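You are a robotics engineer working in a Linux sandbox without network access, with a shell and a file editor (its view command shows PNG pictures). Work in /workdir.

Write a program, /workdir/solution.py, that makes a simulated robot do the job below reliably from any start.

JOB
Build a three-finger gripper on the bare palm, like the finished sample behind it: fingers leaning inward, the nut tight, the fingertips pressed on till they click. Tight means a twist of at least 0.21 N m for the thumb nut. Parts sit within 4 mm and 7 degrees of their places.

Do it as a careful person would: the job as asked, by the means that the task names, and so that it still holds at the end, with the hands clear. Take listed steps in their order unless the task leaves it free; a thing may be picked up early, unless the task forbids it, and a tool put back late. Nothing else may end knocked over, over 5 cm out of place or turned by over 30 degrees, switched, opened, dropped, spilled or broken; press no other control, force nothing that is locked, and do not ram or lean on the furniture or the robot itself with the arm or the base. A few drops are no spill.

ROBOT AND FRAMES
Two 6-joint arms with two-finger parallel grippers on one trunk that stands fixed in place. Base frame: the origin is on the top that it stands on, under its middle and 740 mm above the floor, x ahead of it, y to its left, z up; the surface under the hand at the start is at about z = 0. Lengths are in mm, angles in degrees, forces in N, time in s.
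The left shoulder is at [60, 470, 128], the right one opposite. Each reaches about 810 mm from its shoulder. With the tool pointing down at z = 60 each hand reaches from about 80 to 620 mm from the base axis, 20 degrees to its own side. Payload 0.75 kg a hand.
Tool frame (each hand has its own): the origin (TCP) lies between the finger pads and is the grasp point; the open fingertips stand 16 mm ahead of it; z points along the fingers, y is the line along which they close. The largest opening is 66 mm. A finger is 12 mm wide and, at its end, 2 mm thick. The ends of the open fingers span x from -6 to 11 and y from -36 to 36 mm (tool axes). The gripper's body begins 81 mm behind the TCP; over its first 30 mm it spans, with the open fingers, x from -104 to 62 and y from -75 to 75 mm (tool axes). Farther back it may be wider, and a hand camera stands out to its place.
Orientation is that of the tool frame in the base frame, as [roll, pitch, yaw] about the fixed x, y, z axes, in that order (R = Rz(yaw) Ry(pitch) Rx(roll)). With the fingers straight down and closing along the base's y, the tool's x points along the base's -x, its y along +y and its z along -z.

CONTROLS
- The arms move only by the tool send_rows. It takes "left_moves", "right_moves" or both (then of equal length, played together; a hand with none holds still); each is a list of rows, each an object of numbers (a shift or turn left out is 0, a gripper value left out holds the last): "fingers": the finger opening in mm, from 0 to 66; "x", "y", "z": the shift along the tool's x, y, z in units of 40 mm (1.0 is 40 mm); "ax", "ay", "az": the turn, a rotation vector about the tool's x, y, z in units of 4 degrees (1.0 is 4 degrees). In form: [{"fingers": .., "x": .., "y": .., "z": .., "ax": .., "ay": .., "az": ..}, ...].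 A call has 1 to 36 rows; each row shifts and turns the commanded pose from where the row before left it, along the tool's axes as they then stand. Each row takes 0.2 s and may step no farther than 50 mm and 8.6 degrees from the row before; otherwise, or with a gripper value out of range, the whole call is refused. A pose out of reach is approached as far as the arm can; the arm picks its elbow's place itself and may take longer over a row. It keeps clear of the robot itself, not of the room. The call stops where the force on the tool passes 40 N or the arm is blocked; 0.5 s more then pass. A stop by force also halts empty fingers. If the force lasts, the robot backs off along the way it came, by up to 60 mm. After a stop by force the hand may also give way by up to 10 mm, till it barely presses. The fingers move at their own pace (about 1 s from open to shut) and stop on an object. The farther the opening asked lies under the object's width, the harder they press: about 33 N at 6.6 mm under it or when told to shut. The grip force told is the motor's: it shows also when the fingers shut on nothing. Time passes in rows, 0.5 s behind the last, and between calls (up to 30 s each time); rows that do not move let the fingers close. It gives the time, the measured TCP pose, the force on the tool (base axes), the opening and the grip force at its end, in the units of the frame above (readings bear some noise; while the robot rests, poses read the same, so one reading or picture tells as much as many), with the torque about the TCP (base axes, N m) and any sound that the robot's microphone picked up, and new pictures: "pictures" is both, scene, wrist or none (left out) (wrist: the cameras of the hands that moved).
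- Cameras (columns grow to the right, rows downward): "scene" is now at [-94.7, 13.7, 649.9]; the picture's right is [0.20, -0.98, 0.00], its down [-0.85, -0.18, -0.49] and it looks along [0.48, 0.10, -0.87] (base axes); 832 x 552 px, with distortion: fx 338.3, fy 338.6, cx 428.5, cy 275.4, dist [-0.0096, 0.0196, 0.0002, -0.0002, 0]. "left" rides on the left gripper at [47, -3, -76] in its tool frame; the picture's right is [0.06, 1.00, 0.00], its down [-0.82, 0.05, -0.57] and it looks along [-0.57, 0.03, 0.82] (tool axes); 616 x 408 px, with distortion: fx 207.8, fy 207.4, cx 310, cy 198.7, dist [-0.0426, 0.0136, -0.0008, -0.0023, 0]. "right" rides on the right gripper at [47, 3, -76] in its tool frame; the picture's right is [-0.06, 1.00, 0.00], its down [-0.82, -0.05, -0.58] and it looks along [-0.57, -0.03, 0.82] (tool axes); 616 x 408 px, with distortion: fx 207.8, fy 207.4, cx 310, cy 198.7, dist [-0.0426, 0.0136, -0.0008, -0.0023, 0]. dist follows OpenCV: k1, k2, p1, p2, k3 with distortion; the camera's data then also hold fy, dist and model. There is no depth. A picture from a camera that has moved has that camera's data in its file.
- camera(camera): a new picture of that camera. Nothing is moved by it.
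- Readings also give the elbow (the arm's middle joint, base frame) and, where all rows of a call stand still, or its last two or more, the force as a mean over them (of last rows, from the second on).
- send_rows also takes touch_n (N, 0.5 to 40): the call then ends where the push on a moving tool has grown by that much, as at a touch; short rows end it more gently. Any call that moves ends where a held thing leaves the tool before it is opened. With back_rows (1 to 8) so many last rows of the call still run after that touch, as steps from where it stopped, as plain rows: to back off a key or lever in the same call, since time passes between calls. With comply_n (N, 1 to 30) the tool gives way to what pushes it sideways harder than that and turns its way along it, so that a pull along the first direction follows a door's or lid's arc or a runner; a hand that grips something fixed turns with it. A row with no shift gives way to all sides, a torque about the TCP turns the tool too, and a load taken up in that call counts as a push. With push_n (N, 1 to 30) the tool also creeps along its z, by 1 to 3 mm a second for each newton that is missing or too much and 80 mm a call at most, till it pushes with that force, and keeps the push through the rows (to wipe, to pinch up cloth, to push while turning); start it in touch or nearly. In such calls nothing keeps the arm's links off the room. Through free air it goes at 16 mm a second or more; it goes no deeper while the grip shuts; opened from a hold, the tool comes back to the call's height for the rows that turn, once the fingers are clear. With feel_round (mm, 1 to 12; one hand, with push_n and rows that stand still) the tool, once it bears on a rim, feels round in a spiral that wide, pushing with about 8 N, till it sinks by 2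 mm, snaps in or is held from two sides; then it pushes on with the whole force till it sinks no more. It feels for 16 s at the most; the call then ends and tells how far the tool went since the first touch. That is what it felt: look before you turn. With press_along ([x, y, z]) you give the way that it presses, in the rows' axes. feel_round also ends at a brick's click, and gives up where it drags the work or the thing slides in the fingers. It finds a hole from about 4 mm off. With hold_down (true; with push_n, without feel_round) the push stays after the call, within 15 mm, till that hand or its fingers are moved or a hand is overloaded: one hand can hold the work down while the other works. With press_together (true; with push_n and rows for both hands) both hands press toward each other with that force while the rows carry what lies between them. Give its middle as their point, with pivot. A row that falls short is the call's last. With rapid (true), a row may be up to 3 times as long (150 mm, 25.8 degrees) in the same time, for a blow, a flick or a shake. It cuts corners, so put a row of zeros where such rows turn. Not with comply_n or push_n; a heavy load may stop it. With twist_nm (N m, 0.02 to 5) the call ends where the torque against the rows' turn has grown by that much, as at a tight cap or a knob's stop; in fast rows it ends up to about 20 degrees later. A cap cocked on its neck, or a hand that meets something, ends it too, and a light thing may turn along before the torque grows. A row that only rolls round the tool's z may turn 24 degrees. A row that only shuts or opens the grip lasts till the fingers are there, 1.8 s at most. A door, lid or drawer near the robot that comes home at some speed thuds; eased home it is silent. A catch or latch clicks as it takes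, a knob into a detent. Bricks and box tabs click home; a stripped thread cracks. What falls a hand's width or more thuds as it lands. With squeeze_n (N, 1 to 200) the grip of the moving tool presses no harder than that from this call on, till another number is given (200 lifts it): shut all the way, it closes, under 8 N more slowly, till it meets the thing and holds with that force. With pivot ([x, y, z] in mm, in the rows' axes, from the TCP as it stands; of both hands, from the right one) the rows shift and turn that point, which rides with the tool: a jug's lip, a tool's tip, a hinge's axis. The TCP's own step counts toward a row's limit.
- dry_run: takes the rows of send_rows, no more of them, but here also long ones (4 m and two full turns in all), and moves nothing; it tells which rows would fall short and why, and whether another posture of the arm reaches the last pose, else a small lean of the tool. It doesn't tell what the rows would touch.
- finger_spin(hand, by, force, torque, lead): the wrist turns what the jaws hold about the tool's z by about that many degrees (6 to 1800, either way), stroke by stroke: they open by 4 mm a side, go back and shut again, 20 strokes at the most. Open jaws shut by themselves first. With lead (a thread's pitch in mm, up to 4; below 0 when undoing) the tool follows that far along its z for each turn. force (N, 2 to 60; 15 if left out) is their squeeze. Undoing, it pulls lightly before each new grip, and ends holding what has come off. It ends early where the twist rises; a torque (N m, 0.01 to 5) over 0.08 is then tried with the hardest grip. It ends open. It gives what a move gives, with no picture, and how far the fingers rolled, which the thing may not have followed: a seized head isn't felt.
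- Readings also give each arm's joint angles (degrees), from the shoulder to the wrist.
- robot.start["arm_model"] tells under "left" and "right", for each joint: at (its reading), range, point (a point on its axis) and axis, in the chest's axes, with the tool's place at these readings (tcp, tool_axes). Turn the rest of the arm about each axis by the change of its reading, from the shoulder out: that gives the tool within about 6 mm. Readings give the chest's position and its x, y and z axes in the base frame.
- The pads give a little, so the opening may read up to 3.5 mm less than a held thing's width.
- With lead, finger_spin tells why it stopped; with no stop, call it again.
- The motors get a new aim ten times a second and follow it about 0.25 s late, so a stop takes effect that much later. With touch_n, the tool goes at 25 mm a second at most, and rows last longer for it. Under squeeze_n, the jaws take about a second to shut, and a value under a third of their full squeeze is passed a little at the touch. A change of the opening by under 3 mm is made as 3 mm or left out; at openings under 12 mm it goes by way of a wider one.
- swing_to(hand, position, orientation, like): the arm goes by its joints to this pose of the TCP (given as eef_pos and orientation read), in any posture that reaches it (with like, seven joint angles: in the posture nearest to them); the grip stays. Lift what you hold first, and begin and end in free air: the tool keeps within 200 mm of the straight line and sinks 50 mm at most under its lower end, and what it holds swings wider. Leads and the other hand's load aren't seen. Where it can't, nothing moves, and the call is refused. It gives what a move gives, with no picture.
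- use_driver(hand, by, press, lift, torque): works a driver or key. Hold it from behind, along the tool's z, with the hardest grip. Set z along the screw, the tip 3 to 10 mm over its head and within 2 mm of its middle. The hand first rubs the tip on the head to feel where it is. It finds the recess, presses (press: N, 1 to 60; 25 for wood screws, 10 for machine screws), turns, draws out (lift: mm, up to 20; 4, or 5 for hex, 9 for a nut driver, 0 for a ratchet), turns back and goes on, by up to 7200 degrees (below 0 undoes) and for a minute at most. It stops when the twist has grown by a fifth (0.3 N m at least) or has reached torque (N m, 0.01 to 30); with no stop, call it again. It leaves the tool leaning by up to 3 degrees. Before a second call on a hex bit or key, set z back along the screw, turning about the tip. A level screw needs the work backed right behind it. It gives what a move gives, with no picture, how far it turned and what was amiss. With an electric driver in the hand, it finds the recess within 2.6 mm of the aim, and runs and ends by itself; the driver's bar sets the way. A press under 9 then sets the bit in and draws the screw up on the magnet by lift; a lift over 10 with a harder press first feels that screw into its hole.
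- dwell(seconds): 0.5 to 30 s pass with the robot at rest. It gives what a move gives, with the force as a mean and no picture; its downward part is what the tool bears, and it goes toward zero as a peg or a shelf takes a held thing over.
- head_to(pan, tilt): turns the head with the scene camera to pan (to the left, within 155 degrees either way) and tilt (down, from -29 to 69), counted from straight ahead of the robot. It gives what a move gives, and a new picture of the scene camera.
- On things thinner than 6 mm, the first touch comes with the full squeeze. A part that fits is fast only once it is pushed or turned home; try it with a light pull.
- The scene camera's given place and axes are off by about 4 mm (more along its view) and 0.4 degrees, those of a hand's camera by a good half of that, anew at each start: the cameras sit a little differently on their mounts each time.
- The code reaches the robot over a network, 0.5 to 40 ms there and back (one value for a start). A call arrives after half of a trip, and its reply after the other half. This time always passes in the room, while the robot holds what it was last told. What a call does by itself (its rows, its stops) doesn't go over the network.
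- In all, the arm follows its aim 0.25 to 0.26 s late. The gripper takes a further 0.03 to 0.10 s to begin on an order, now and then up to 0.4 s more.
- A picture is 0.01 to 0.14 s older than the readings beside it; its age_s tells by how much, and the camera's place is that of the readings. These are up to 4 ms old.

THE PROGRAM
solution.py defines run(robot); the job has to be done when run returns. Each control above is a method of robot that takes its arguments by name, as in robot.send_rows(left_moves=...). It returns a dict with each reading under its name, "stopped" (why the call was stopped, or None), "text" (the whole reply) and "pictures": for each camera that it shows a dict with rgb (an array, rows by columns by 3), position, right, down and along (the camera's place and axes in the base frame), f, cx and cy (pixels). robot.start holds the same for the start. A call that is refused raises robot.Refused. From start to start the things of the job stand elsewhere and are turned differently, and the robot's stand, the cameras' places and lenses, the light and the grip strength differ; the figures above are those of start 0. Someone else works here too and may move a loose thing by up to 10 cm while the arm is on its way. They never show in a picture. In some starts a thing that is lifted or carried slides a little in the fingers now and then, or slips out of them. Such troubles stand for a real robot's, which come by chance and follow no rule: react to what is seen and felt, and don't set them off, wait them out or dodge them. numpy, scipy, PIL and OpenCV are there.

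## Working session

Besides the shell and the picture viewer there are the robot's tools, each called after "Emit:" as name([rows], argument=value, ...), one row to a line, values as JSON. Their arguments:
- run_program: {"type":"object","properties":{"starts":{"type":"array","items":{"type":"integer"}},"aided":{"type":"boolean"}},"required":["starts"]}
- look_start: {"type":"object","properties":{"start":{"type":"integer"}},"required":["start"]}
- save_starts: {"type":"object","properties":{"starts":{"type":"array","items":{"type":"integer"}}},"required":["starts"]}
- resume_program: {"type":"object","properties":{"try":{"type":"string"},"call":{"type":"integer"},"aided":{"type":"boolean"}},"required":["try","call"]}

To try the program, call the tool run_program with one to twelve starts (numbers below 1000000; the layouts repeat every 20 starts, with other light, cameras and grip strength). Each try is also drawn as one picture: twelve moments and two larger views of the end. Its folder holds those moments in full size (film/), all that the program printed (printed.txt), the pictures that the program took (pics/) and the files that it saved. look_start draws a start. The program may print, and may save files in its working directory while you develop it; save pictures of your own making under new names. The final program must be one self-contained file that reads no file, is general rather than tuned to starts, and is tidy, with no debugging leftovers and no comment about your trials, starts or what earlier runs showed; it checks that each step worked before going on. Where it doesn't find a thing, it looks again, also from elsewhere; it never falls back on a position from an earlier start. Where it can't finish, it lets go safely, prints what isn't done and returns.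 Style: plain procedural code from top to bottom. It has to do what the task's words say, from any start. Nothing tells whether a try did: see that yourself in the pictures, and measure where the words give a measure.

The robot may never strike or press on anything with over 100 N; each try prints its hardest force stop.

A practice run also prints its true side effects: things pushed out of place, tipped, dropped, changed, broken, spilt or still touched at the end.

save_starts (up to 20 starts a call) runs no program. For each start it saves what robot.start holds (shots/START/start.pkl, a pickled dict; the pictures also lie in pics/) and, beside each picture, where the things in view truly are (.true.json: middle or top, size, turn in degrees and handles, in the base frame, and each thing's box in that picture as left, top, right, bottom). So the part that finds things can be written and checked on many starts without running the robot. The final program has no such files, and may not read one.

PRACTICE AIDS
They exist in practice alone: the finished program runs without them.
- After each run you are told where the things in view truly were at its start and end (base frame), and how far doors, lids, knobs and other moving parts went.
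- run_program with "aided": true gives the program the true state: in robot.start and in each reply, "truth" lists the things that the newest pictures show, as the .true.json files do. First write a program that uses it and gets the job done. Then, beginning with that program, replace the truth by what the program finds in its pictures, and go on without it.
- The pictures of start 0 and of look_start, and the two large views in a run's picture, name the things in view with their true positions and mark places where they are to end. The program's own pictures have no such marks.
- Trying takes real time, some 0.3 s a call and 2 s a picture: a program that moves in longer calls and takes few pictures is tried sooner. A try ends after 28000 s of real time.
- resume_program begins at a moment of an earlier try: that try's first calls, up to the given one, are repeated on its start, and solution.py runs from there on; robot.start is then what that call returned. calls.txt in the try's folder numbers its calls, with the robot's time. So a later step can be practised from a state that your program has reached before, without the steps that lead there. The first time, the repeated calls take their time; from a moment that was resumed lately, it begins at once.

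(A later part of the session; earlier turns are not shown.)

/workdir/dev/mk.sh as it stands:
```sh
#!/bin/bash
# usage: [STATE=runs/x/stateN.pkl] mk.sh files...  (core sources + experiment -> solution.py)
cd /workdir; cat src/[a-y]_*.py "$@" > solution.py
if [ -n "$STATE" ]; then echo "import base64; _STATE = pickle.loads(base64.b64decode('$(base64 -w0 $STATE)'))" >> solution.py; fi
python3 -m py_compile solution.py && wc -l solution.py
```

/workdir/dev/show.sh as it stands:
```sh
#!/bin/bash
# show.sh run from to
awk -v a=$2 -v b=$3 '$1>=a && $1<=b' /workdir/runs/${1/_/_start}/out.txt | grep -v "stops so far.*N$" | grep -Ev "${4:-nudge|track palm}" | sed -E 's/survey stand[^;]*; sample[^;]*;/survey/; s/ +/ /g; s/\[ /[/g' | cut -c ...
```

```bash
cd /workdir && cp -r src dev/keep/src_run038 && cat src/j_mount.py
```

```text
# ---------------------------------------------------------------- mounting

def see_host(cell, view, host, turned=2.0):
    """Corrects the pose of what stands on the table under the host, and of the host on it, which may be turned that far."""
    root = host
    while root.on:
        root = root.on
    fit = track(cell, view, root, (3, 3, 2, 1, 1, turned), 5)
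    for reach, yaws in ((8, range(-9, 10, 3)), (40, range(-32, 33, 4))):
        if fit.share < 0.65:
            fit = max(fit, track(cell, view, root, (reach, reach, 2, 1, 1, 3), reach, yaws), key=lambda fit: fit.share)
    if fit.share < 0.45:
        raise Trouble(f"the {root.kind} is not where it was seen")
    shift_all(cell, root, fit.change)
    doubt = (0.7, 0.7, 0.5, 0.4, 0.4, turned / 2)
    fit = fit_edges(view, bodies_of([host]), all_but(cell, [host]), shift(*middle_of(host)), doubt)
    if fit.share > 0.5:
        shift_all(cell, host, fit.change)


def over_seat(carry, height):
    """The tool's pose that holds the part in line with its seat, that high over it."""
    return shift(*carry.aside, height) @ seat_pose(carry.seat) @ carry.spin @ inv(carry.arm.grip)


def offset_from_seat(carry):
    return (tool_pose(carry.arm) @ carry.arm.grip - seat_pose(carry.seat))[:3, 3]


def check_way_up(arm, view):
    """A round part that was taken the wrong way up shows far more edges when it is fitted that way."""
    thing, tool = arm.held, tool_pose(arm)
    fit, other = (best_fit(view, [[(thing.shape, tool @ arm.grip @ change)]], [], (3, 0.5, 3, 0.7, 4, 0.7), 10, tool)
                  for change in LOOK_ALIKES[thing.kind])
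    if other.share > 0.6 and other.amount > 1.35 * fit.amount:
        thing.pose, arm.grasp = min(itertools.product(alike(thing.kind, other.pose), GRASPS[thing.kind]),
                                    key=lambda pair: norm(to_step(inv(tool) @ pair[0] @ pair[1].pose)))
        arm.grip = inv(tool) @ thing.pose
        raise Trouble(f"the {thing.kind} is held upside down")


def see_both(cell, carry, turned):
    view = wrist_view(carry.arm)
    if carry.seat.kind in ("nut", "tip"):
        check_way_up(carry.arm, view)
    see_grip(carry.arm, view)
    see_host(cell, view, carry.seat.host, turned)


def lower(carry, height):
    nudge(carry.arm, over_seat(carry, height), carry.arm.grip[:3, 3])
    return offset_from_seat(carry)[2]


def line_up(cell, carry, aside):
    """Brings the held part down to just over its seat in steady steps, which the joints follow best.

    From low down the part hides its seat, so that look hardly tells how the host is turned.
    """
    arm, entry = carry.arm, carry.seat.entry
    carry.aside = aside
    if offset_from_seat(carry)[2] < entry + 20:
        move_straight(arm, shift(z=entry + 26 - offset_from_seat(carry)[2]) @ tool_pose(arm), 8)
    see_both(cell, carry, 2)
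    move_straight(arm, over_seat(carry, entry + 26))
    move_straight(arm, over_seat(carry, entry + 17))
    for _ in range(3):
        if offset_from_seat(carry)[2] > entry + 10:
            lower(carry, max(entry + 7, offset_from_seat(carry)[2] - 6))
    see_both(cell, carry, 0.15)
    lower(carry, entry + 3)
    if norm(offset_from_seat(carry)[:2] - aside) > 0.8:
        lower(carry, min(offset_from_seat(carry)[2], entry + 3) - 1)


def enter(cell, carry, depth):
    """Lowers the held part that far into or onto its seat.

    On the rim it is shifted under a light push; if that fails, it is lifted and lined up anew, at last a little aside.
    The height at which it met the rim tells how far the camera misjudges its distance.
    """
    arm, entry, misjudged = carry.arm, carry.seat.entry, np.zeros(2)
    for aside in ((0, 0), (0, 0), (0, 0), (1, 0), (-0.5, 0.9), (-0.5, -0.9)):
        line_up(cell, carry, misjudged + aside)
        free, touches = min(arm.force[2], 3), 0
        for _ in range(8):
            push = arm.force[2] - free
            touches += push > 4
            if push > 14 or touches > 3:
                break
            if lower(carry, offset_from_seat(carry)[2] - np.clip(4.5 - 0.7 * push, -1, 4.5)) < entry - depth:
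                return
        ray = tool_pose(arm)[:3, :3] @ (arm.grip[:3, 3] - arm.mount[:3, 3])
        misjudged = 0.7 * np.clip(offset_from_seat(carry)[2] - entry, -3, 3) * ray[:2] / min(ray[2], -0.6 * norm(ray))
    raise Trouble(f"the {carry.seat.kind} does not go in")


def sink(carry):
    """Lowers a part that has entered till it bears on its seat."""
    for _ in range(10):
        height = lower(carry, max(offset_from_seat(carry)[2] - 6, -4))
        if height < 0 or carry.arm.force[2] > (6 if height < 2 else 14):
            break


def fit_seat(cell, view, thing, seat):
    """Looks for the part in its seat, else at any height over it; says whether it shows there and whether it sits in it."""
    for heights in ([0], range(0, int(seat.entry) + 1, 3)):
        guesses = [[(thing.shape, seat_pose(seat) @ shift(z=height))] for height in heights]
        fit = best_fit(view, guesses, all_but(cell, [thing]), (0.5, 0.5, 1.5, 1, 1, 2), 3, keep=4)
        fit.off = to_step(inv(seat_pose(seat)) @ fit.pose)
        inside = silhouette(view, [(thing.shape, fit.pose)]) > silhouette(view, view.hand, 1)
        fit.cover = view.colours[thing.shape.colour][inside].sum() / (inside.sum() + 30)
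        fit.shows = fit.share > 0.42 and fit.cover > 0.25 and norm(fit.off[:2]) < 4
        fit.sits = fit.shows and (thing.kind in ("nut", "tip") or fit.off[2] < 4.5 and norm(fit.off[3:5]) < 5)
        fit.home = fit.sits and fit.share > 0.8 and fit.off[2] < 3
        if fit.sits and fit.share > 0.68:
            break
    return fit


def take_as_seated(thing, seat, fit):
    thing.pose, thing.on = seat_pose(seat) @ from_step(fit.off * [0.5, 0.5, 0, 0, 0, 0.5]), seat.host


def check_seated(cell, arm, thing, seat):
    """Makes sure from a picture that the part sits in its seat; only then does it count as mounted."""
    view = wrist_view(arm)
    see_host(cell, view, seat.host)
    fit = fit_seat(cell, view, thing, seat)
    if not fit.sits:
        forget(cell, thing)
        raise Trouble(f"the {thing.kind} does not sit in its seat")
    take_as_seated(thing, seat, fit)


def mount(cell, carry):
    arm, seat = cell.arms[carry.side], carry.seat
    carry.arm, carry.spin, carry.aside = arm, inv(seat_pose(seat)) @ carry.end, np.zeros(2)
    travel(cell, arm, over_seat(carry, seat.entry + 26))
    if seat.kind == "tip":
        press_on(cell, carry)
        return
    sag = sag_of(arm)
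    enter(cell, carry, 4 if seat.kind == "nut" else 5)
    if seat.kind != "nut":
        sink(carry)
    ease_off(arm, sag)
    check_seated(cell, arm, let_go(arm), seat)


# ---------------------------------------------------------------- the tips

FIRM = 22.0


def push_tip(carry, rim):
    """Pushes the held tip down till it clicks, and eases off. Above the rim's height it pushes lightly, lest the tip cocks.

    Returns its offset from the seat and the push at the end.
    """
    arm = carry.arm
    sag, arm.clicked = sag_of(arm), False
    with contextlib.suppress(Trouble):
        for _ in range(24):
            height = offset_from_seat(carry)[2]
            if arm.clicked or height < -3 or arm.force[2] > (6.5 if height > rim else FIRM):
                break
            lower(carry, height - (3 if height > rim else 4))
    offset, push = offset_from_seat(carry), arm.force[2]
    ease_off(arm, sag)
    return offset, push


def likeliest_aside(misses):
    """Where best to aim after the tip has met the peg's rim at these offsets."""
    spots = np.mgrid[-4:4.1:0.25, -4:4.1:0.25].reshape(2, -1).T
    odds = np.exp(-(spots ** 2).sum(1) / 2.5)
    for miss in misses:
        odds *= 0.03 + ramp(norm(spots - miss[:2], axis=1), 0.7, 2)
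    return max(spots, key=lambda aim: odds[norm(spots - aim, axis=1) < 1.4].sum())


def leave_tip(cell, carry, push):
    """Lets go of a tip on its peg. It is fast if it has clicked, or shows right home after a firm push.

    The jaws open farther than the finger can sway, as rubber may cling to one of them.
    """
    arm, seat = carry.arm, carry.seat
    tip = let_go(arm, 34)
    tip.pose, tip.on, tip.squeezed = seat_pose(seat), seat.host, tool_pose(arm)[:3, 1]
    view = wrist_view(arm)
    see_host(cell, view, seat.host)
    fit = fit_seat(cell, view, tip, seat)
    if fit.cover < 0.2:
        forget(cell, tip)
        raise Trouble("the tip has not stayed on its peg")
    tip.fast = (arm.clicked and fit.sits) or (push > FIRM and fit.home)


def press_on(cell, carry):
    """Presses the held tip onto its peg. From the peg's rim it hops aside, too low to draw the finger out if it was on."""
    line_up(cell, carry, np.zeros(2))
    misses = []
    for least in np.linspace(7, 8, 8):
        rim = np.clip(max((miss[2] for miss in misses), default=0) - 2, least, 10)
        offset, push = push_tip(carry, rim)
        if not carry.arm.clicked and push < 4:
            raise Trouble("the tip meets no peg")
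        if carry.arm.clicked or offset[2] <= rim:
            leave_tip(cell, carry, push)
            return
        misses.append(offset)
        carry.aside = likeliest_aside(misses)
        for hop in (7, 3):
            lower(carry, offset[2] + hop)
    raise Trouble("the tip does not go onto its peg")


def press_home(cell, tip):
    """A tip that is not home may sit cocked. The jaws square it, across the line in which they last held it, and push."""
    seat, carries = seat_of(tip), []
    for pose in alike("tip", tip.pose):
        here = holds(cell, tip, [pose], 35)
        carries.append(best_carry(tip, here, here, seat))
        if here:
            carries[-1].cost += 25 * ((pose @ carries[-1].grasp.pose)[:3, 1] @ tip.squeezed) ** 2
    carry = cheapest(carries)
    if carry.cost == np.inf:
        raise Trouble("no hand reaches the tip")
    arm = carry.arm = cell.arms[carry.side]
    carry.spin, carry.aside = inv(seat_pose(seat)) @ carry.end, np.zeros(2)
    clear_for(cell, arm)
    set_jaws(arm, 56)
    travel(cell, arm, carry.end @ carry.grasp.pose @ shift(z=-STAND_OFF))
    see_host(cell, wrist_view(arm), seat.host)
    tip.pose = shift(z=3) @ seat_pose(seat) @ carry.spin
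    move_straight(arm, tip.pose @ carry.grasp.pose @ shift(z=-26))
    try:
        seize(arm, tip, carry.grasp)
    except Trouble:
        forget(cell, tip)
        raise
    leave_tip(cell, carry, push_tip(carry, np.inf)[1])
    if not tip.fast:
        raise Trouble("the tip does not go home on its peg")


# ---------------------------------------------------------------- the nut

PITCH = 1.25
SWEEP = 140
TIGHT = 0.21
# The wrist's own friction adds about this much to a reading of its twist.
WRIST_DRAG = 0.04
# The TCP's height over the nut's foot at which only the jaws' flat ends hold it. Deeper in, it works its way out.
NUT_REACH = 21.5
# Told to shoulder and elbow, this bears down on the nut with some newtons, which keeps the palm from turning along.
BEAR_DOWN = np.array([0, 1.5, 0.65, 0, 0, 0])


def over_stud(cell, arm, height):
    """The tool's pose, pointing down, with its last joint at zero, that high over the nut's seat."""
    spot = place(cell.palm.pose, (0, 0, PALM_TOP + 22 + height))
    return shift(*spot) @ turn("z", heading(spot - arm.shoulder)) @ DOWN


def see_nut(cell, arm, nut):
    """How high over its seat the nut is on the stud."""
    view, seat = wrist_view(arm), shift(z=PALM_TOP + 22)
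    see_host(cell, view, cell.palm)
    guesses = [[(nut.shape, cell.palm.pose @ seat @ shift(z=height))] for height in range(0, 16, 3)]
    fit = best_fit(view, guesses, all_but(cell, [nut]), (0.3, 0.3, 2, 0.5, 0.5, 1), 2)
    if fit.share < 0.4 or fit.cover < 0.5:
        forget(cell, nut)
        raise Trouble("the nut is not on the stud")
    height = (fit.pose - cell.palm.pose @ seat)[2, 3]
    nut.pose = cell.palm.pose @ seat @ shift(z=height)
    return height


def centre_on_nut(cell, arm, height):
    """Sets the open jaws round the nut, with the wrist's last axis on the stud's and no joint about to slip."""
    for over in (25, 14):
        move_straight(arm, over_stud(cell, arm, height + NUT_REACH + over))
    for over in (7, 1):
        nudge(arm, over_stud(cell, arm, height + NUT_REACH + over), np.zeros(3))
    settle(arm, over_stud(cell, arm, height + NUT_REACH), across=1.0, along=2.5, tries=2)
    shift_command(arm, -arm.slack)


def centred(cell, arm, height):
    miss = miss_of(arm, over_stud(cell, arm, height + NUT_REACH), np.zeros(3))
    return norm(miss[:2]) < 3 and abs(miss[2]) < 4.5


def is_tight(twists):
    """Judged by the three highest twists felt, with some to spare unless many tries have got no more."""
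    snug = sorted(twist for twist in twists if twist > 0.1)
    return len(snug) > 2 and np.mean(snug[-3:]) > TIGHT + (0.05 if len(snug) < 20 else 0.01)


def stroke(cell, arm, height, twists):
    """Turns the nut on by one sweep of the wrist, in short steps near the plate, and notes the twists felt."""
    roll(arm, -SWEEP - arm.q[5])
    set_jaws(arm, 0)
    if not 24 < arm.opening < 32:
        raise Trouble(f"the jaws shut to {arm.opening:.0f} mm on the nut")
    shift_command(arm, BEAR_DOWN)
    for _ in range(30):
        if is_tight(twists) or arm.q[5] > SWEEP - 10 or not centred(cell, arm, height):
            break
        snug = twists[-1] > 0.07 or max(twists) > 0.15
        roll(arm, 4 if snug else min(20 if height < 3 else 70, SWEEP - arm.q[5]))
        twists.append(arm.twist - WRIST_DRAG)
    shift_command(arm, -BEAR_DOWN)
    set_jaws(arm, 42)


def tighten(cell, nut):
    """Runs the nut down its thread and tightens it."""
    arm = min(cell.arms.values(), key=lambda arm: norm(arm.shoulder - nut.pose[:3, 3]))
    clear_for(cell, arm)
    set_jaws(arm, 42)
    travel(cell, arm, over_stud(cell, arm, 56))
    height, twists = see_nut(cell, arm, nut), [0.0]
    for _ in range(14):
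        centre_on_nut(cell, arm, height)
        for _ in range(3):
            if not is_tight(twists) and centred(cell, arm, height):
                stroke(cell, arm, height, twists)
                height = max(0, height - PITCH * SWEEP / 180)
        roll(arm, -arm.q[5])
        move_straight(arm, over_stud(cell, arm, 56), 8)
        height = see_nut(cell, arm, nut)
        twists = twists if height < 3 else [0.0]
        nut.fast = is_tight(twists)
        if nut.fast:
            return
    raise Trouble("the nut does not get tight")
```

```bash
cd /workdir && dev/show.sh 038_245 369 490 'seatfit|lower' 330 | cut -c1-330 | head -70; H=300 python3 dev/pic.py 038_245:372 038_245:374 038_245:382 038_245:387 038_245:f399 038_245:445 038_245:452; grep -a TROUBLE runs/038_start2{38,46}/out.txt
```

```text
369 track palm share 0.78 amt 362 cover 0.65 [-0.52 0.3 0.06 0.08 0.2 -0.59]
369 nut height 1.03 palm [442.54 -85.17] 18.55 None
369 plan finger right pitch 0 w 18.0 cost 0.97 from [385.42 -242.23 5.39] to [433.17 -132.47 66.37] seat tilt 0>0 1.3s real 805s
372 track holder share 0.72 amt 118 cover 0.89 [-4.15 -0.61 -0.53 0.66 0.07 0.26]
372 track finger share 0.76 amt 65 cover 0.83 [0.11 0.09 -0.53 -0.24 -0.05 0.41]
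372 first finger share 0.76 [381. -240. 54.] tilt 1
372 pick
374 track finger share 0.77 amt 73 cover 0.85 [-0.12 -0.75 0.22 -0.57 -0.13 -0.14]
376 nudge [2.13 0.71 -3.26] -> [1.13 0.18 0.88 0.1 -0.21 0.33] F [1. -0.2 1.1]
377 nudge [1.15 0.18 -4.12] -> [-0.98 -0.67 -0.17 0.18 -0. 0.23] F [1.6 0.2 0.6]
378 nudge [-0.98 -0.67 -0.17] -> [0.97 1.14 3.13 0.75 -0.75 -0.15] F [-2.3 -1.5 -0.6]
379 nudge [0.97 1.14 3.13] -> [2.01 1.68 3.57 0.97 -1.04 -0.13] F [-1.9 -2. -0.6]
382 TROUBLE in see_grip : the finger does not show in the hand
382 back_off
387 survey palm 449 -88 17/0; plate* 450 -88 17/0; knuckle* 414 -55 137/0; knuckle* 439 -135 -103/0; knuckle* 496 -73 18/0; nut* 450 -88 17/0; holder 384 -299 92/1; finger* 387 -353 -87/1; finger* 384 -298 -87/1; finger 381 -244 -87/0; tip 163 -292 -0/0; tip 157 -207 -0/0; tip 167 -149 -0/0; stand 628 128 -0/0; sample* 628 128 -
387 inspect
390 track palm share 0.83 amt 412 cover 0.65 [-6.76 1.75 0.03 -0.01 0.11 1.22]
392 track palm share 0.84 amt 397 cover 0.66 [-0.76 0.1 -0.74 0.13 0.06 0.26]
395 track palm share 0.88 amt 411 cover 0.66 [0.67 -0.22 -0.05 0.12 0.01 0.2 ]
396 look_around
396 plan finger right pitch 0 w 18.0 cost 0.54 from [381.01 -243.58 5.19] to [433.04 -133.24 65.9 ] seat tilt 0>0 0.5s real 869s
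396 mount
397 line_up
398 grip share 0.58 amt 51 change [-0.27 0.11 0.08] vs plan [-1.64 0.38 -3.57 1.25 -0.83 -0.36] open 16.8
398 track palm share 0.89 amt 100 cover 0.73 [-0.12 0.02 0.66 -0.82 0.08 -0.27]
402 grip share 0.68 amt 56 change [0.22 -0.55 -0.42] vs plan [-1.4 0.54 -4.13 1.7 -1.24 -0.43] open 16.8
402 track palm share 0.92 amt 74 cover 0.72 [0.5 -0.14 0.34 0.13 -0.25 0.01]
409 let_go
412 track palm share 0.81 amt 161 cover 0.78 [-0.34 0.37 -0.64 0.2 -0.01 0.12]
412 SEATED finger None
412 plan finger right pitch -15 w 18.0 cost 3.72 from [383.93 -297.84 4.8 ] to [488.3 -69.81 66.42] seat tilt 1>0 0.9s real 898s
415 track holder share 0.70 amt 113 cover 0.90 [0.56 -0.53 0.68 0.15 -0.38 0.75]
415 track finger share 0.74 amt 46 cover 0.87 [0.25 0.8 -0.2 0.45 -0.18 -0.63]
415 first finger share 0.74 [384. -295. 54.] tilt 1
415 pick
417 track finger share 0.78 amt 60 cover 0.88 [-0.38 -0.01 -0.01 -0.28 0.07 0.18]
419 nudge [-0.15 -1.55 -5.28] -> [0.44 -0.46 1.21 -0.08 -0.07 -0.1 ] F [0.7 0.8 1.3]
420 nudge [0.55 -1.66 -3.64] -> [0.2 -0.3 0.92 -0.1 0.22 -0.27] F [-0.1 0.4 1.9]
423 grip share 0.64 amt 56 change [-0.57 -1.4 1.15] vs plan [-0.08 -0.26 -2.22 -0.38 1.24 0.11] open 16.8
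423 mount
425 line_up
426 grip share 0.63 amt 56 change [0.52 -1.16 -0.47] vs plan [0.47 -0.25 -3.39 -0.91 0.77 0.15] open 16.8
426 track palm share 0.85 amt 44 cover 0.57 [-1.4 0. 0.13 0.23 0.5 -0.01]
430 grip share 0.59 amt 52 change [0.12 -0.15 0.09] vs plan [0.58 -0.23 -3.54 -0.96 0.86 0.18] open 16.8
430 track palm share 0.88 amt 52 cover 0.64 [-0.24 0.02 -0.52 0.02 0.29 -0. ]
442 let_go
445 track palm share 0.81 amt 168 cover 0.69 [0.35 0.14 0.17 0.15 -0.18 0.43]
445 SEATED finger None
445 plan finger right pitch 15 w 24.4 cost 14.37 from [432.79 -132.5 66.23] to [405.42 -53.61 66.6 ] seat tilt 1>1 2.8s real 961s
446 TROUBLE in travel : the right arm has no clear way
446 back_off
452 survey palm 449 -88 17/1; plate* 450 -88 17/1; knuckle* 414 -55 137/1; knuckle* 439 -135 -102/1; knuckle* 496 -73 18/1; nut* 450 -88 17/1; holder 385 -299 93/1; finger* 388 -353 -86/1; finger* 496 -73 18/1; finger* 440 -135 -102/1; tip 163 -292 -0/0; tip 157 -207 -0/0; tip 167 -149 -0/0; stand 628 128 -0/0; sample* 628 128 -
452 inspect
455 track palm share 0.75 amt 457 cover 0.63 [-5.76 2.48 -0.51 -0.15 -0.62 1.22]
457 track palm share 0.84 amt 455 cover 0.69 [-1.26 -0.88 -0.07 0.07 0.17 0.11]
460 track palm share 0.77 amt 404 cover 0.68 [-0.29 1.29 -0.33 0.41 0.02 -0.07]
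461 look_around
461 plan finger right pitch -15 w 18.0 cost 7.23 from [388.09 -353.26 4.65] to [405.71 -53.31 64.93] seat tilt 1>0 0.5s real 1002s
464 track holder share 0.80 amt 110 cover 0.90 [-0.45 0.49 -1.99 0. -0.68 0.46]
464 track finger share 0.76 amt 49 cover 0.89 [-1.26 -0.7 0.99 -0.35 0.8 -0.6 ]
464 first finger share 0.78 [386. -351. 53.] tilt 1
464 pick
466 track finger share 0.79 amt 60 cover 0.90 [-0.15 -0.03 0.21 -0.25 -0.04 0.13]
468 nudge [-0.44 -1.47 -6.26] -> [-0.76 -0.66 1.24 0.27 -0. 0.12] F [0.3 0.2 2.3]
469 nudge [-0.65 -1.93 -3.59] -> [0.83 0.6 0.82 0.37 -0.09 0.16] F [1.4 1.1 1.8]
470 nudge [0.83 0.6 0.82] -> [0.38 1.36 2.19 0.06 0.08 0.2 ] F [-0.5 0.1 1.6]
471 nudge [0.38 1.36 2.19] -> [0.79 0.76 2.49 -0.02 -0.01 0.03] F [-1.7 -0.8 0.6]
474 grip share 0.72 amt 63 change [0.86 -0.48 0.83] vs plan [0.77 0.38 -3.05 1.49 0.85 0.06] open 16.8
474 mount
476 line_up
038_245:372 414_right.png 372
038_245:374 416_right.png 374
038_245:382 425_right.png 382
038_245:387 430_scene.png 387
038_245:445 490_right.png 445
038_245:452 498_scene.png 452
runs/038_start238/out.txt:115 TROUBLE in approach : replan
runs/038_start246/out.txt:321 TROUBLE in approach : replan
```

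View /tmp/m.png

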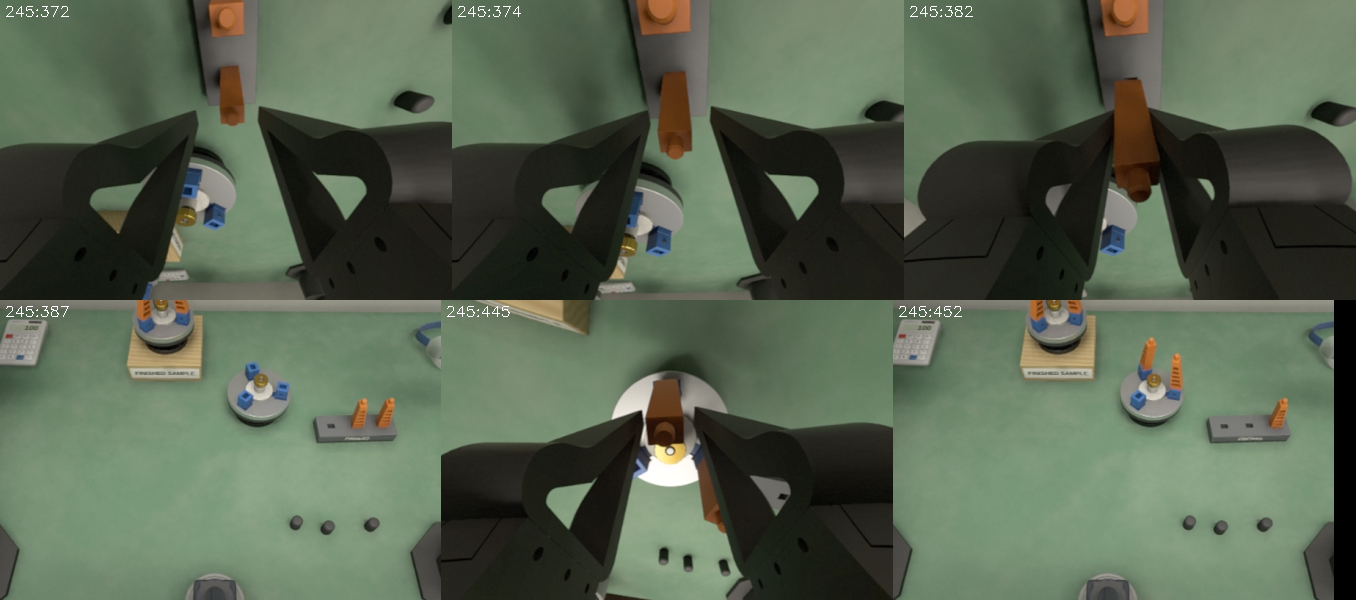

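```bash
cd /workdir && cat src/a_base.py; head -112 src/b_shapes.py; cat src/g_seats.py
```

```text
"""Builds the three-finger gripper on the bare palm: knuckles, clamp plate, nut, fingers, tips.

Lengths are in mm, angles in degrees, forces in N. A pose is a 4 x 4 matrix, in the base frame
unless its name says otherwise. A part's frame has its origin at the middle of its foot, z up and,
once it is mounted, x pointing away from the palm's stud.
"""
import contextlib
import itertools
from types import SimpleNamespace as Record

import cv2
import numpy as np
from numpy.linalg import inv, norm
from scipy.optimize import least_squares, lsq_linear
from scipy.spatial import ConvexHull
from scipy.spatial.transform import Rotation


class Trouble(Exception):
    """A step did not work; the message says what was seen or felt."""


# ---------------------------------------------------------------- poses

UP = np.array([0.0, 0.0, 1.0])


def shift(x=0.0, y=0.0, z=0.0):
    pose = np.eye(4)
    pose[:3, 3] = x, y, z
    return pose


def turn(axis, degrees):
    i, j = {"x": (1, 2), "y": (2, 0), "z": (0, 1)}[axis]
    pose = np.eye(4)
    pose[i, i] = pose[j, j] = np.cos(np.radians(degrees))
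    pose[j, i] = np.sin(np.radians(degrees))
    pose[i, j] = -pose[j, i]
    return pose


def from_step(step):
    """The pose given by a shift and a rotation vector."""
    pose = shift(*step[:3])
    pose[:3, :3] = cv2.Rodrigues(np.radians(np.asarray(step[3:], float)))[0]
    return pose


def to_step(pose):
    return np.r_[pose[:3, 3], Rotation.from_matrix(pose[:3, :3]).as_rotvec(degrees=True)]


def place(pose, points):
    return np.asarray(points, float) @ pose[:3, :3].T + pose[:3, 3]


def angle_between(a, b):
    return np.degrees(np.arccos(np.clip(np.dot(a, b) / (norm(a) * norm(b)), -1, 1)))


def heading(vector):
    return np.degrees(np.arctan2(vector[1], vector[0]))


def levelled(pose):
    """The nearest pose that stands upright on the table."""
    return shift(*pose[:2, 3]) @ turn("z", heading(pose[:2, 0]))


# ---------------------------------------------------------------- shapes

def block(x0, x1, half_y, z0, z1):
    corners = ((x0, -half_y), (x1, -half_y), (x1, half_y), (x0, half_y))
    return np.array([[x, y, z] for z in (z0, z1) for x, y in corners], float)


def ring(radius, z, count=24, x=0.0):
    """Edge samples round a level circle. A sample is a point and the piece of edge that it stands for."""
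    a = np.linspace(0, 2 * np.pi, count, endpoint=False)
    spokes = radius * np.c_[np.cos(a), np.sin(a), 0 * a]
    return np.c_[spokes + [x, 0, z], np.cross([0, 0, a[1]], spokes)]


def lathe(*profile, x=0.0):
    """Corners of a convex round body with the profile (radius, z), ..."""
    return np.vstack([ring(radius, z, 20, x)[:, :3] for radius, z in profile])


def line(a, b, spacing=2.5):
    """Edge samples along a straight edge."""
    a, b = np.array(a, float), np.array(b, float)
    count = max(1, int(norm(b - a) / spacing))
    along = (np.arange(count)[:, None] + 1) / (count + 1)
    return np.c_[a + along * (b - a), np.tile((b - a) / count, (count, 1))]


def outline(corners, spacing=2.5):
    return np.vstack([line(a, b, spacing) for a, b in zip(corners, np.roll(corners, -1, axis=0))])


def prism_edges(corners, spacing=2.5):
    low, high = np.split(corners, 2)
    return np.vstack([outline(low, spacing), outline(high, spacing)] + [line(a, b, spacing) for a, b in zip(low, high)])


def place_edges(pose, edges):
    return np.c_[place(pose, edges[:, :3]), edges[:, 3:] @ pose[:3, :3].T]


def planes_of(corners):
    return np.unique(np.round(ConvexHull(corners).equations, 5), axis=0)


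def make_shape(solids, edges=(), rounds=(), marks=(), domes=(), spacing=5.0, colour=None, sides=(), period=360):
    """A body made of convex solids.

    Rounds are upright cylinders (radius, z0, z1, x) whose flanks show as edges. Marks are a face's normal and
    the edges in that face. Domes are rounded upper rims (radius, z, rounding), which show only in outline.
    Sides are the directions that can point down when the body has fallen over. Turned by the period about its z,
    it looks the same.
    """
    planes = [planes_of(solid) for solid in solids]
    skin = list(solids)
    for solid, faces in zip(solids, planes):
        axes = [np.linspace(a, b, int((b - a) / spacing) + 2) for a, b in zip(solid.min(0), solid.max(0))]
        grid = np.stack(np.meshgrid(*axes), -1).reshape(-1, 3)
        depth = (grid @ faces[:, :3].T + faces[:, 3]).max(1)
        skin.append(grid[(depth < 0.01) & (depth > -0.8 * spacing)])
    corners = np.vstack(solids)
    middle = (corners.min(0) + corners.max(0)) / 2
    rests = []
    for down in ((0, 0, -1), *sides):
        rest = turn("y", angle_between(down, -UP)) @ turn("z", -heading(down))
        rests.append(shift(*-place(rest, middle)[:2], -place(rest, corners)[:, 2].min()) @ rest)
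    return Record(solids=solids, planes=planes, edges=np.vstack([np.zeros((0, 6)), *edges]), rounds=rounds, marks=marks,
                  domes=domes, skin=np.vstack(skin), corners=corners, middle=middle, colour=colour, rests=rests, period=period,
                  radius=norm(corners - middle, axis=1).max())


PALM_TOP = 58.0
STUD_TOP = 96.0
PEG_X = -12.0
BLADE = shift(-5.4, 0, 54) @ turn("y", -10.4)
# Turned end for end or round its length, a part may look nearly the same.
LOOK_ALIKES = {"finger": [BLADE @ turn("y", end) @ turn("z", side) @ inv(BLADE) for end in (0, 180) for side in (0, 90, 180, 270)],
               "knuckle": [turn("z", side) for side in (0, 90, 180, 270)],
               "tip": [np.eye(4), shift(z=27) @ turn("x", 180)],
               "nut": [np.eye(4), shift(z=20) @ turn("x", 180)]}


def palm_shape():
    half = [(19.2, 8.05), (35.3, 8.05), (35.3, 13.1), (61.7, 13.1)]
    pocket = [[x, -y, PALM_TOP] for x, y in half] + [[x, y, PALM_TOP] for x, y in half[::-1]]
    edges = [ring(69, PALM_TOP, 110), ring(69, PALM_TOP - 11.5, 40)]
    edges += [outline(place(turn("z", a), pocket), 3.2) for a in (0, 120, 240)]
    solids = [lathe((69, 38), (69, PALM_TOP)), lathe((52, 0), (52, 38)), lathe((4, PALM_TOP), (4, STUD_TOP))]
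    return make_shape(solids, edges, [(4, PALM_TOP, STUD_TOP - 2, 0)], spacing=7, colour="grey", period=120)


def knuckle_shape():
    body, toe = block(-11.85, 11.85, 11.8, 0.2, 37.8), block(-27.9, -11, 6.8, 0.2, 11.3)
    toe_edges = prism_edges(toe)
    edges = [prism_edges(body), toe_edges[toe_edges[:, 0] < -13], outline(block(-7.8, 7.8, 5.9, 0, 37.8)[4:], 2)]
    sides = [(0, 1, 0), (0, -1, 0), (1, 0, 0), (-26.5, 0, 16.1), (0, 0, 1)]
    return make_shape([body, toe], edges, colour="blue", sides=sides)


def finger_shape():
    def ends(z, inset=0.0):
        rise = max(0.0, z - 24.8) / 65.4
        return -12.2 - 6.7 * rise + inset, 12.2 - 17.3 * rise - inset

    def face(y, heights, inset=0.0):
        return [[ends(z, inset)[0], y, z] for z in heights] + [[ends(z, inset)[1], y, z] for z in heights[::-1]]

    half = 9.0
    tenon, foot = block(-6.7, 6.7, 4.5, 0, 19), block(*ends(18), half, 18, 24.8)
    blade = np.array(face(-half, (24.8, 89.2)) + face(half, (24.8, 89.2)))
    tenon_edges = prism_edges(tenon)
    edges = [tenon_edges[tenon_edges[:, 2] < 17], ring(3.3, 98, 12, PEG_X), ring(4.3, 96.7, 12, PEG_X)]
    edges += [outline(np.array(face(y, (18, 24.8, 89.2))), 3) for y in (-half, half)]


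# ---------------------------------------------------------------- seats

def make_seats(cell, kind, places):
    """Those of the places that are free. Each is a host, a pose in it, and the height at which a part enters."""
    seats = [Record(kind=kind, host=host, offset=offset, entry=entry) for host, offset, entry in places]
    parts = [part for part in of_kind(cell, kind) if part.on]
    return [seat for seat in seats if all(norm((part.pose - seat_pose(seat))[:3, 3]) > 15 for part in parts)]


def seat_pose(seat):
    return seat.host.pose @ seat.offset


def seat_of(thing):
    """The seat that a mounted part has."""
    return Record(kind=thing.kind, host=thing.on, offset=inv(thing.on.pose) @ thing.pose, entry=12)


def open_seats(cell, kind):
    """The free seats of the gripper for that kind of part."""
    places = {"knuckle": [(cell.palm, turn("z", yaw) @ shift(48.5, 0, PALM_TOP - 12), 12) for yaw in (0, 120, 240)],
              "plate": [(cell.palm, shift(z=PALM_TOP), STUD_TOP - PALM_TOP)],
              "nut": [(cell.palm, shift(z=PALM_TOP + 22), STUD_TOP - PALM_TOP - 22)],
              "finger": [(knuckle, shift(z=20), 18) for knuckle in mounted(cell, "knuckle")],
              "tip": [(finger, shift(PEG_X, 0, 89), 9) for finger in mounted(cell, "finger")]}
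    return make_seats(cell, kind, places[kind])


def open_slots(cell):
    return make_seats(cell, "finger", [(holder, slot @ turn("z", way), 18)
                                       for holder in of_kind(cell, "holder") for slot in SLOTS for way in (0, 180)])
```

```bash
cd /workdir && cat src/d_vision.py; dev/mk.sh; python3 -m pyflakes solution.py 2>&1 | head; awk '{ if (length($0)>130) print FILENAME": "FNR": "length($0) }' solution.py; python3 - <<'E'
import ast,re,collections
s=open('/workdir/solution.py').read(); t=ast.parse(s)
names=[n.name for n in t.body if isinstance(n,ast.FunctionDef)]+[x.id for n in t.body if isinstance(n,ast.Assign) for y in n.targets for x in ast.walk(y) if isinstance(x,ast.Name)]
for n in t.body:
    if isinstance(n,(ast.Import,ast.ImportFrom)): names+=[(a.asname or a.name) for a in n.names]
use=collections.Counter(x.id for x in ast.walk(t) if isinstance(x,ast.Name) and isinstance(x.ctx,ast.Load))
print('unused',[n for n in names if not use[n]]); print('dups',[n for n,c in collections.Counter(names).items() if c>1])
for f in ast.walk(t):
    if isinstance(f,ast.FunctionDef):
        loads={x.id for x in ast.walk(f) if isinstance(x,ast.Name) and isinstance(x.ctx,ast.Load)}
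        st={x.id for x in ast.walk(f) if isinstance(x,ast.Name) and isinstance(x.ctx,ast.Store)}|{a.arg for a in f.args.args}
        if st-loads-{'_'}: print(f.name,st-loads-{'_'})
at=collections.Counter(x.attr for x in ast.walk(t) if isinstance(x,ast.Attribute) and isinstance(x.ctx,ast.Load))
stored={x.attr for x in ast.walk(t) if isinstance(x,ast.Attribute) and isinstance(x.ctx,ast.Store)}|{k.arg for x in ast.walk(t) if isinstance(x,ast.Call) and getattr(x.func,'id','')=='Record' for k in x.keywords if k.arg}
print('attrs never read',[a for a in stored if not at[a]])
E
```

```text
# ---------------------------------------------------------------- pictures

MAT_COLOUR = np.array([72, 100, 77], np.float32)


def ramp(values, zero, one):
    return np.clip((values - zero) / (one - zero), 0, 1)


def make_view(picture, pose, hand=()):
    """A picture, its camera's pose, the bodies of the hand in front of it, and maps of its colours and edges."""
    rgb = picture["rgb"].astype(np.float32)
    smooth = cv2.GaussianBlur(rgb, (0, 0), 0.8)
    few = smooth[::4, ::4].reshape(-1, 3)
    few = few[(few[:, 1] > 1.17 * few[:, 0]) & (few[:, 1] > 1.08 * few[:, 2]) & (few[:, 1] > 35)]
    mat = np.median(few, axis=0) if len(few) > 200 else MAT_COLOUR
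    r, g, b = cv2.split(smooth * (MAT_COLOUR / mat))
    blue, warm = ramp((b - g) / (g + 15), 0.12, 0.3), ramp((r - b) / (r + 15), 0.25, 0.45)
    red = ramp((r - g) / (r + 5), 0.26, 0.4)
    green = ramp((2 * g - r - b) / (2 * g + 10), 0.09, 0.18) * (1 - blue) * (1 - warm)
    grey = 1 - np.minimum(1, green + blue + warm)
    colours = dict(green=green, blue=blue, orange=warm * red, brass=warm * (1 - red), grey=grey,
                   black=grey * ramp(g, 90, 70), white=grey * ramp(g, 75, 100), laden=grey * ramp(g, 130, 100) + warm * red,
                   wood=ramp((r - b) / (r + 15), 0.15, 0.25) * (1 - red))
    gx, gy = cv2.Sobel(smooth, -1, 1, 0, scale=1 / 8), cv2.Sobel(smooth, -1, 0, 1, scale=1 / 8)
    xx, yy, xy = (gx * gx).sum(2), (gy * gy).sum(2), (gx * gy).sum(2)
    grain = float(np.sqrt(np.median((xx + yy)[::4, ::4])))
    floor = xx + yy + (2 + 1.5 * grain) ** 2
    ways = cv2.GaussianBlur(np.dstack([(xx - yy) / floor, 2 * xy / floor]), (0, 0), 0.8)
    return Record(rgb=rgb, pose=pose, back=inv(pose), hand=list(hand), colours=colours, ways=ways, grain=grain, earlier=[],
                  size=np.array(rgb.shape[1::-1]), focal=np.array([picture["f"], picture["fy"]]),
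                  centre=np.array([picture["cx"], picture["cy"]]), dist=np.array(picture["dist"], float))


def project(view, points):
    local = place(view.back, points)
    x, y = (local[..., :2] / np.maximum(local[..., 2:], 5)).T
    k1, k2, p1, p2, _ = view.dist
    r = np.minimum(x * x + y * y, 3)
    gain = 1 + r * (k1 + r * k2) + np.clip(2 * (p1 * y + p2 * x), -0.02, 0.02)
    bent = [x * gain + p2 * r, y * gain + p1 * r]
    return np.array(bent).T * view.focal + view.centre


def at_height(view, pixel, z):
    """The point at height z that shows in that pixel."""
    lens = np.array([[view.focal[0], 0, view.centre[0]], [0, view.focal[1], view.centre[1]], [0, 0, 1]])
    ray = view.pose[:3, :3] @ np.append(cv2.undistortPoints(np.array([[pixel]], float), lens, view.dist), 1)
    return view.pose[:3, 3] + ray * (z - view.pose[2, 3]) / min(ray[2], -0.01)


def silhouette(view, bodies, grow=0):
    """A mask of where these bodies, each a shape and its pose, would show."""
    mask = np.zeros(view.size[::-1], np.uint8)
    for shape, pose in bodies:
        for solid in shape.solids:
            corners = place(pose, solid)
            depth = place(view.back, corners)[:, 2] - 8
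            if depth.max() > 0:
                if depth.min() < 0:
                    front, behind = corners[depth > 0], corners[depth <= 0]
                    share = depth[depth > 0, None] / (depth[depth > 0, None] - depth[depth <= 0])
                    cuts = front[:, None] + share[..., None] * (behind - front[:, None])
                    corners = np.vstack([front, *cuts])
                hull = cv2.convexHull(np.round(project(view, corners) * 16).astype(np.int32))
                cv2.fillConvexPoly(mask, hull, 255, cv2.LINE_AA, 4)
    mask = (mask > 215).astype(np.uint8)
    return cv2.dilate(mask, np.ones((2 * grow + 1,) * 2, np.uint8)) if grow else mask


def hidden(points, eye, shape, pose, swell):
    """Which points the shape, swollen by that much, hides from the eye."""
    points, eye = place(inv(pose), points), place(inv(pose), eye)
    covered = np.zeros(len(points), bool)
    rays, to_middle = points - eye, shape.middle - eye
    near = norm(np.cross(rays, to_middle), axis=1) < (shape.radius + swell) * norm(rays, axis=1)
    for faces in shape.planes if near.any() else ():
        a, b = points[near] @ faces[:, :3].T + faces[:, 3] - swell, faces[:, :3] @ eye + faces[:, 3] - swell
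        t = a / np.where(a == b, 1e-9, a - b)
        enters, leaves = np.where((a > 0) & (b <= 0), t, 0).max(1), np.where((a <= 0) & (b > 0), t, 1).min(1)
        covered[near] |= (enters < leaves) & ~((a > 0) & (b > 0)).any(1)
    return covered


def visible_edges(view, bodies, others):
    """The edge samples of these bodies that the camera can see."""
    eye, edges = view.pose[:3, 3], []
    for shape, pose in bodies:
        own_eye = place(inv(pose), eye)
        local = [shape.edges] + [mark[(own_eye - mark[:, :3]) @ normal > 0.24 * norm(own_eye - mark[:, :3], axis=1)]
                                 for normal, mark in shape.marks]
        for radius, z0, z1, x in shape.rounds:
            towards = own_eye[:2] - [x, 0]
            spread = np.degrees(np.arccos(min(1, radius / norm(towards))))
            for side in (-spread, spread):
                local.append(place_edges(shift(x) @ turn("z", heading(towards) + side),
                                         line((radius, 0, z0), (radius, 0, z1), 1.5)))
        for radius, z, rounding in shape.domes:
            rim, spokes = ring(radius, z, 40), ring(1, 0, 40)[:, :3]
            outward, upward = ((own_eye - rim[:, :3]) * spokes).sum(1), own_eye[2] - z
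            slope = np.arctan2(abs(outward), abs(upward))[:, None]
            rim[:, :3] += rounding * (spokes * (np.cos(slope) - 1) + UP * (np.sin(slope) - 1))
            local.append(rim[outward * upward < 0])
        edges.append(place_edges(pose, np.vstack(local)))
    edges = np.vstack(edges)
    pixels = project(view, edges[:, :3])
    edges = edges[((pixels > 4) & (pixels < view.size - 5)).all(1) & (place(view.back, edges[:, :3])[:, 2] > 15)]
    for group, swell in ((bodies, -0.25), (others, 0.4), (view.hand, 0.7)):
        for shape, pose in group:
            edges = edges[~hidden(edges[:, :3], eye, shape, pose, swell)]
    return edges


def edge_pixels(view, edges):
    """Pixel, normal and weight of each edge sample."""
    pixels = project(view, edges[:, :3])
    along = (project(view, edges[:, :3] + 0.01 * edges[:, 3:]) - pixels) * 100
    length = norm(along, axis=1) + 1e-9
    return pixels, along[:, ::-1] * [-1, 1] / length[:, None], np.minimum(length / 3, 1)


def nearest_steps(view, pixels, normals, reach):
    """How far along each normal the likeliest step in colour lies, and how clear it is (0 to 1)."""
    offsets = np.arange(-reach - 1, reach + 1.01, 0.25)
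    profile = 0
    for aside in (-1, 0, 1):
        spots = (pixels + aside * normals[:, ::-1] * [1, -1])[:, None] + offsets[:, None] * normals[:, None]
        profile = profile + cv2.remap(view.rgb, spots.astype(np.float32), None, cv2.INTER_CUBIC, None, cv2.BORDER_REPLICATE)
    steps, offsets = norm(profile[:, 6:] - profile[:, :-6], axis=2) / 3, offsets[3:-3]
    peaks = np.pad((steps[:, 1:-1] > steps[:, :-2]) & (steps[:, 1:-1] >= steps[:, 2:]), ((0, 0), (1, 1)))
    merit = peaks * np.minimum(steps, 40) * np.exp(-(offsets / reach) ** 2)
    best = np.clip(merit.argmax(1), 1, len(offsets) - 2)
    before, top, after = (steps[np.arange(len(best)), best + i] for i in (-1, 0, 1))
    fine = np.clip(0.5 * (before - after) / (before - 2 * top + after - 1e-9), -1, 1)
    return offsets[best] + 0.25 * fine, ramp(top, 3 + 1.5 * view.grain, 8 + 3 * view.grain) * (merit.max(1) > 0)


def pixel_rates(view, points, frame):
    """How the points' pixels move with each of the six small steps in the frame."""
    pixels = project(view, points)
    slides = np.stack([(project(view, points + 0.01 * axis) - pixels) * 100 for axis in frame[:3, :3].T], -1)
    return np.dstack([slides, np.radians(np.cross(place(inv(frame), points)[:, None], slides))])


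def moved(bodies, change):
    return [(shape, change @ pose) for shape, pose in bodies]


def fit_edges(view, bodies, others, frame, doubt, start=np.zeros(6), reaches=(3, 2, 1.5, 1.5)):
    """Moves the bodies as one till their edges lie on the picture's.

    The doubt says how far they may be off, as six steps in the frame. Returns the change of pose, and the share
    and the amount of visible edge that agrees.
    """
    step, share, amount = np.array(start, float), 0.0, 0.0
    prior = np.diag(1 / np.square(doubt))
    for reach in reaches:
        change = frame @ from_step(step) @ inv(frame)
        edges = visible_edges(view, moved(bodies, change), others)
        if len(edges) < 8:
            return Record(change=change, share=0.0, amount=0.0)
        pixels, normals, weights = edge_pixels(view, edges)
        offsets, clear = nearest_steps(view, pixels, normals, reach)
        rates = np.einsum("ni,nij->nj", normals, pixel_rates(view, edges[:, :3], frame @ shift(*step[:3])))
        more = np.zeros(6)
        for width in (reach / 2, reach / 4, max(0.35, reach / 6)):
            trust = 2 * weights * clear / (1 + ((offsets - rates @ more) / width) ** 2)
            more = np.linalg.solve(rates.T @ (rates * trust[:, None]) + prior, rates.T @ (trust * offsets) - prior @ step)
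        step += more
        amount = weights @ (clear * (abs(offsets - rates @ more) < 0.7))
        share = amount / weights.sum()
    return Record(change=frame @ from_step(step) @ inv(frame), share=share, amount=amount)


def evidence(view, colour, others):
    """For each pixel: whether it has the colour (1 to -1, 0 where something else explains it), and its edge's way."""
    has = 2 * view.colours[colour] - 1
    alike = [(shape, pose) for shape, pose in others if shape.colour == colour or colour in ("grey", "black", "white")]
    has[silhouette(view, alike, 1) > 0] *= 0.0
    has[(silhouette(view, others) > 0) & (has < 0)] *= 0.5
    layers = np.dstack([has, view.ways])
    layers[silhouette(view, view.hand, 1) > 0] = 0
    return cv2.copyMakeBorder(layers, 64, 64, 64, 64, cv2.BORDER_CONSTANT)


def best_shift(view, layers, bodies, others, reach):
    """Slides the bodies' look over the picture. Returns the best shift and its scores for colour and edges."""
    mask = silhouette(view, bodies)
    x, y, width, height = cv2.boundingRect(cv2.dilate(mask, None))
    edges = visible_edges(view, bodies, others)
    if width < 4 or height < 4 or len(edges) < 8:
        return Record(shift=np.zeros(2), score=-1.0, area=0.0, length=0.0, colour=0.0, edge=0.0)
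    pixels, normals, weights = edge_pixels(view, edges)
    look = np.zeros((height, width, 3), np.float32)
    look[..., 0] = mask[y:y + height, x:x + width]
    area, length = look[..., 0].sum(), weights.sum()
    columns, rows = np.clip(np.round(pixels).astype(int) - [x, y], 0, [width - 1, height - 1]).T
    way = np.c_[normals[:, 0] ** 2 - normals[:, 1] ** 2, 2 * normals[:, 0] * normals[:, 1]]
    np.add.at(look[..., 1:], (rows, columns), way * weights[:, None] * area / length)
    patch = layers[y + 64 - reach:y + 64 + height + reach, x + 64 - reach:x + 64 + width + reach]
    _, _, _, (dx, dy) = cv2.minMaxLoc(cv2.matchTemplate(patch, look, cv2.TM_CCORR))
    sums = (patch[dy:dy + height, dx:dx + width] * look).sum((0, 1))
    return Record(shift=np.array([dx, dy]) - reach, area=area, length=length, colour=sums[0],
                  edge=sums[1:].sum() * length / area)


def span(view, pose, length):
    """How many pixels a length takes up at the place of that pose."""
    return length * view.focal[0] / max(40, place(view.back, pose[:3, 3])[2])


def best_fit(view, guesses, others, doubt, reach, axes=np.eye(4), keep=3):
    """Of several guesses, each a list of bodies, the one that best explains the picture once it is fitted.

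    The doubt counts along the given axes, about the first body's middle; reach is in pixels.
    An upright guess is favoured, the more so the smaller it shows, and so is one that the earlier views bear out.
    """
    shape = guesses[0][0][0]
    layers = evidence(view, shape.colour, others)
    matches = [best_shift(view, layers, bodies, others, reach) for bodies in guesses]
    area, length = max(m.area for m in matches) + 1, max(m.length for m in matches) + 1

    def merit(match, pose):
        upright = (pose[2, 2] > 0.9) * (0.25 if area < 800 else 0.12)
        return match.colour / area + (match.edge - 0.2 * match.length) / length + upright

    fits = []
    for match, bodies in sorted(zip(matches, guesses), key=lambda pair: -merit(pair[0], pair[1][0][1]))[:keep]:
        frame = axes.copy()
        frame[:3, 3] = place(bodies[0][1], shape.middle)
        seen = visible_edges(view, bodies, others)
        rates = pixel_rates(view, seen[:, :3].mean(0, keepdims=True) if len(seen) else frame[None, :3, 3], frame)[0]
        gain = rates.T * np.square(doubt)[:, None]
        fit = fit_edges(view, bodies, others, frame, doubt, gain @ np.linalg.solve(rates @ gain + np.eye(2), match.shift),
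                        (5, 3, 2, 1.5, 1.5) if area > 5000 else (3, 2, 1.5, 1.5))
        fit.pose = fit.change @ bodies[0][1]
        match = best_shift(view, layers, moved(bodies, fit.change), others, 0)
        fit.merit = merit(match, fit.pose) + (fit.amount - 0.4 * match.length) / length
        fit.support = sum(best_fit(earlier, [moved(bodies, fit.change)], others, (2, 2, 2, 1.5, 1.5, 1.5),
                                   2 + int(min(10, span(earlier, fit.pose, 4)))).share for earlier in view.earlier)
        fit.merit += fit.support
        fits.append(fit)
    fit = max(fits, key=lambda fit: fit.merit)
    inside = silhouette(view, [(shape, fit.pose)]) > 0
    around = (silhouette(view, [(shape, fit.pose)], 4) > 0) & (silhouette(view, [(shape, fit.pose)], 1) == 0)
    has = layers[64:-64, 64:-64, 0]
    fit.cover = np.maximum(has[inside], 0).sum() / (abs(has[inside]).sum() + 0.1 * inside.sum() + 1)
    fit.spill = np.maximum(has[around], 0).sum() / (around.sum() + 1)
    return fit
2135 solution.py
python3.13: No module named pyflakes
solution.py: 146: 131
solution.py: 1245: 131
unused ['run']
dups []
attrs never read ['pitch', 'score']
```

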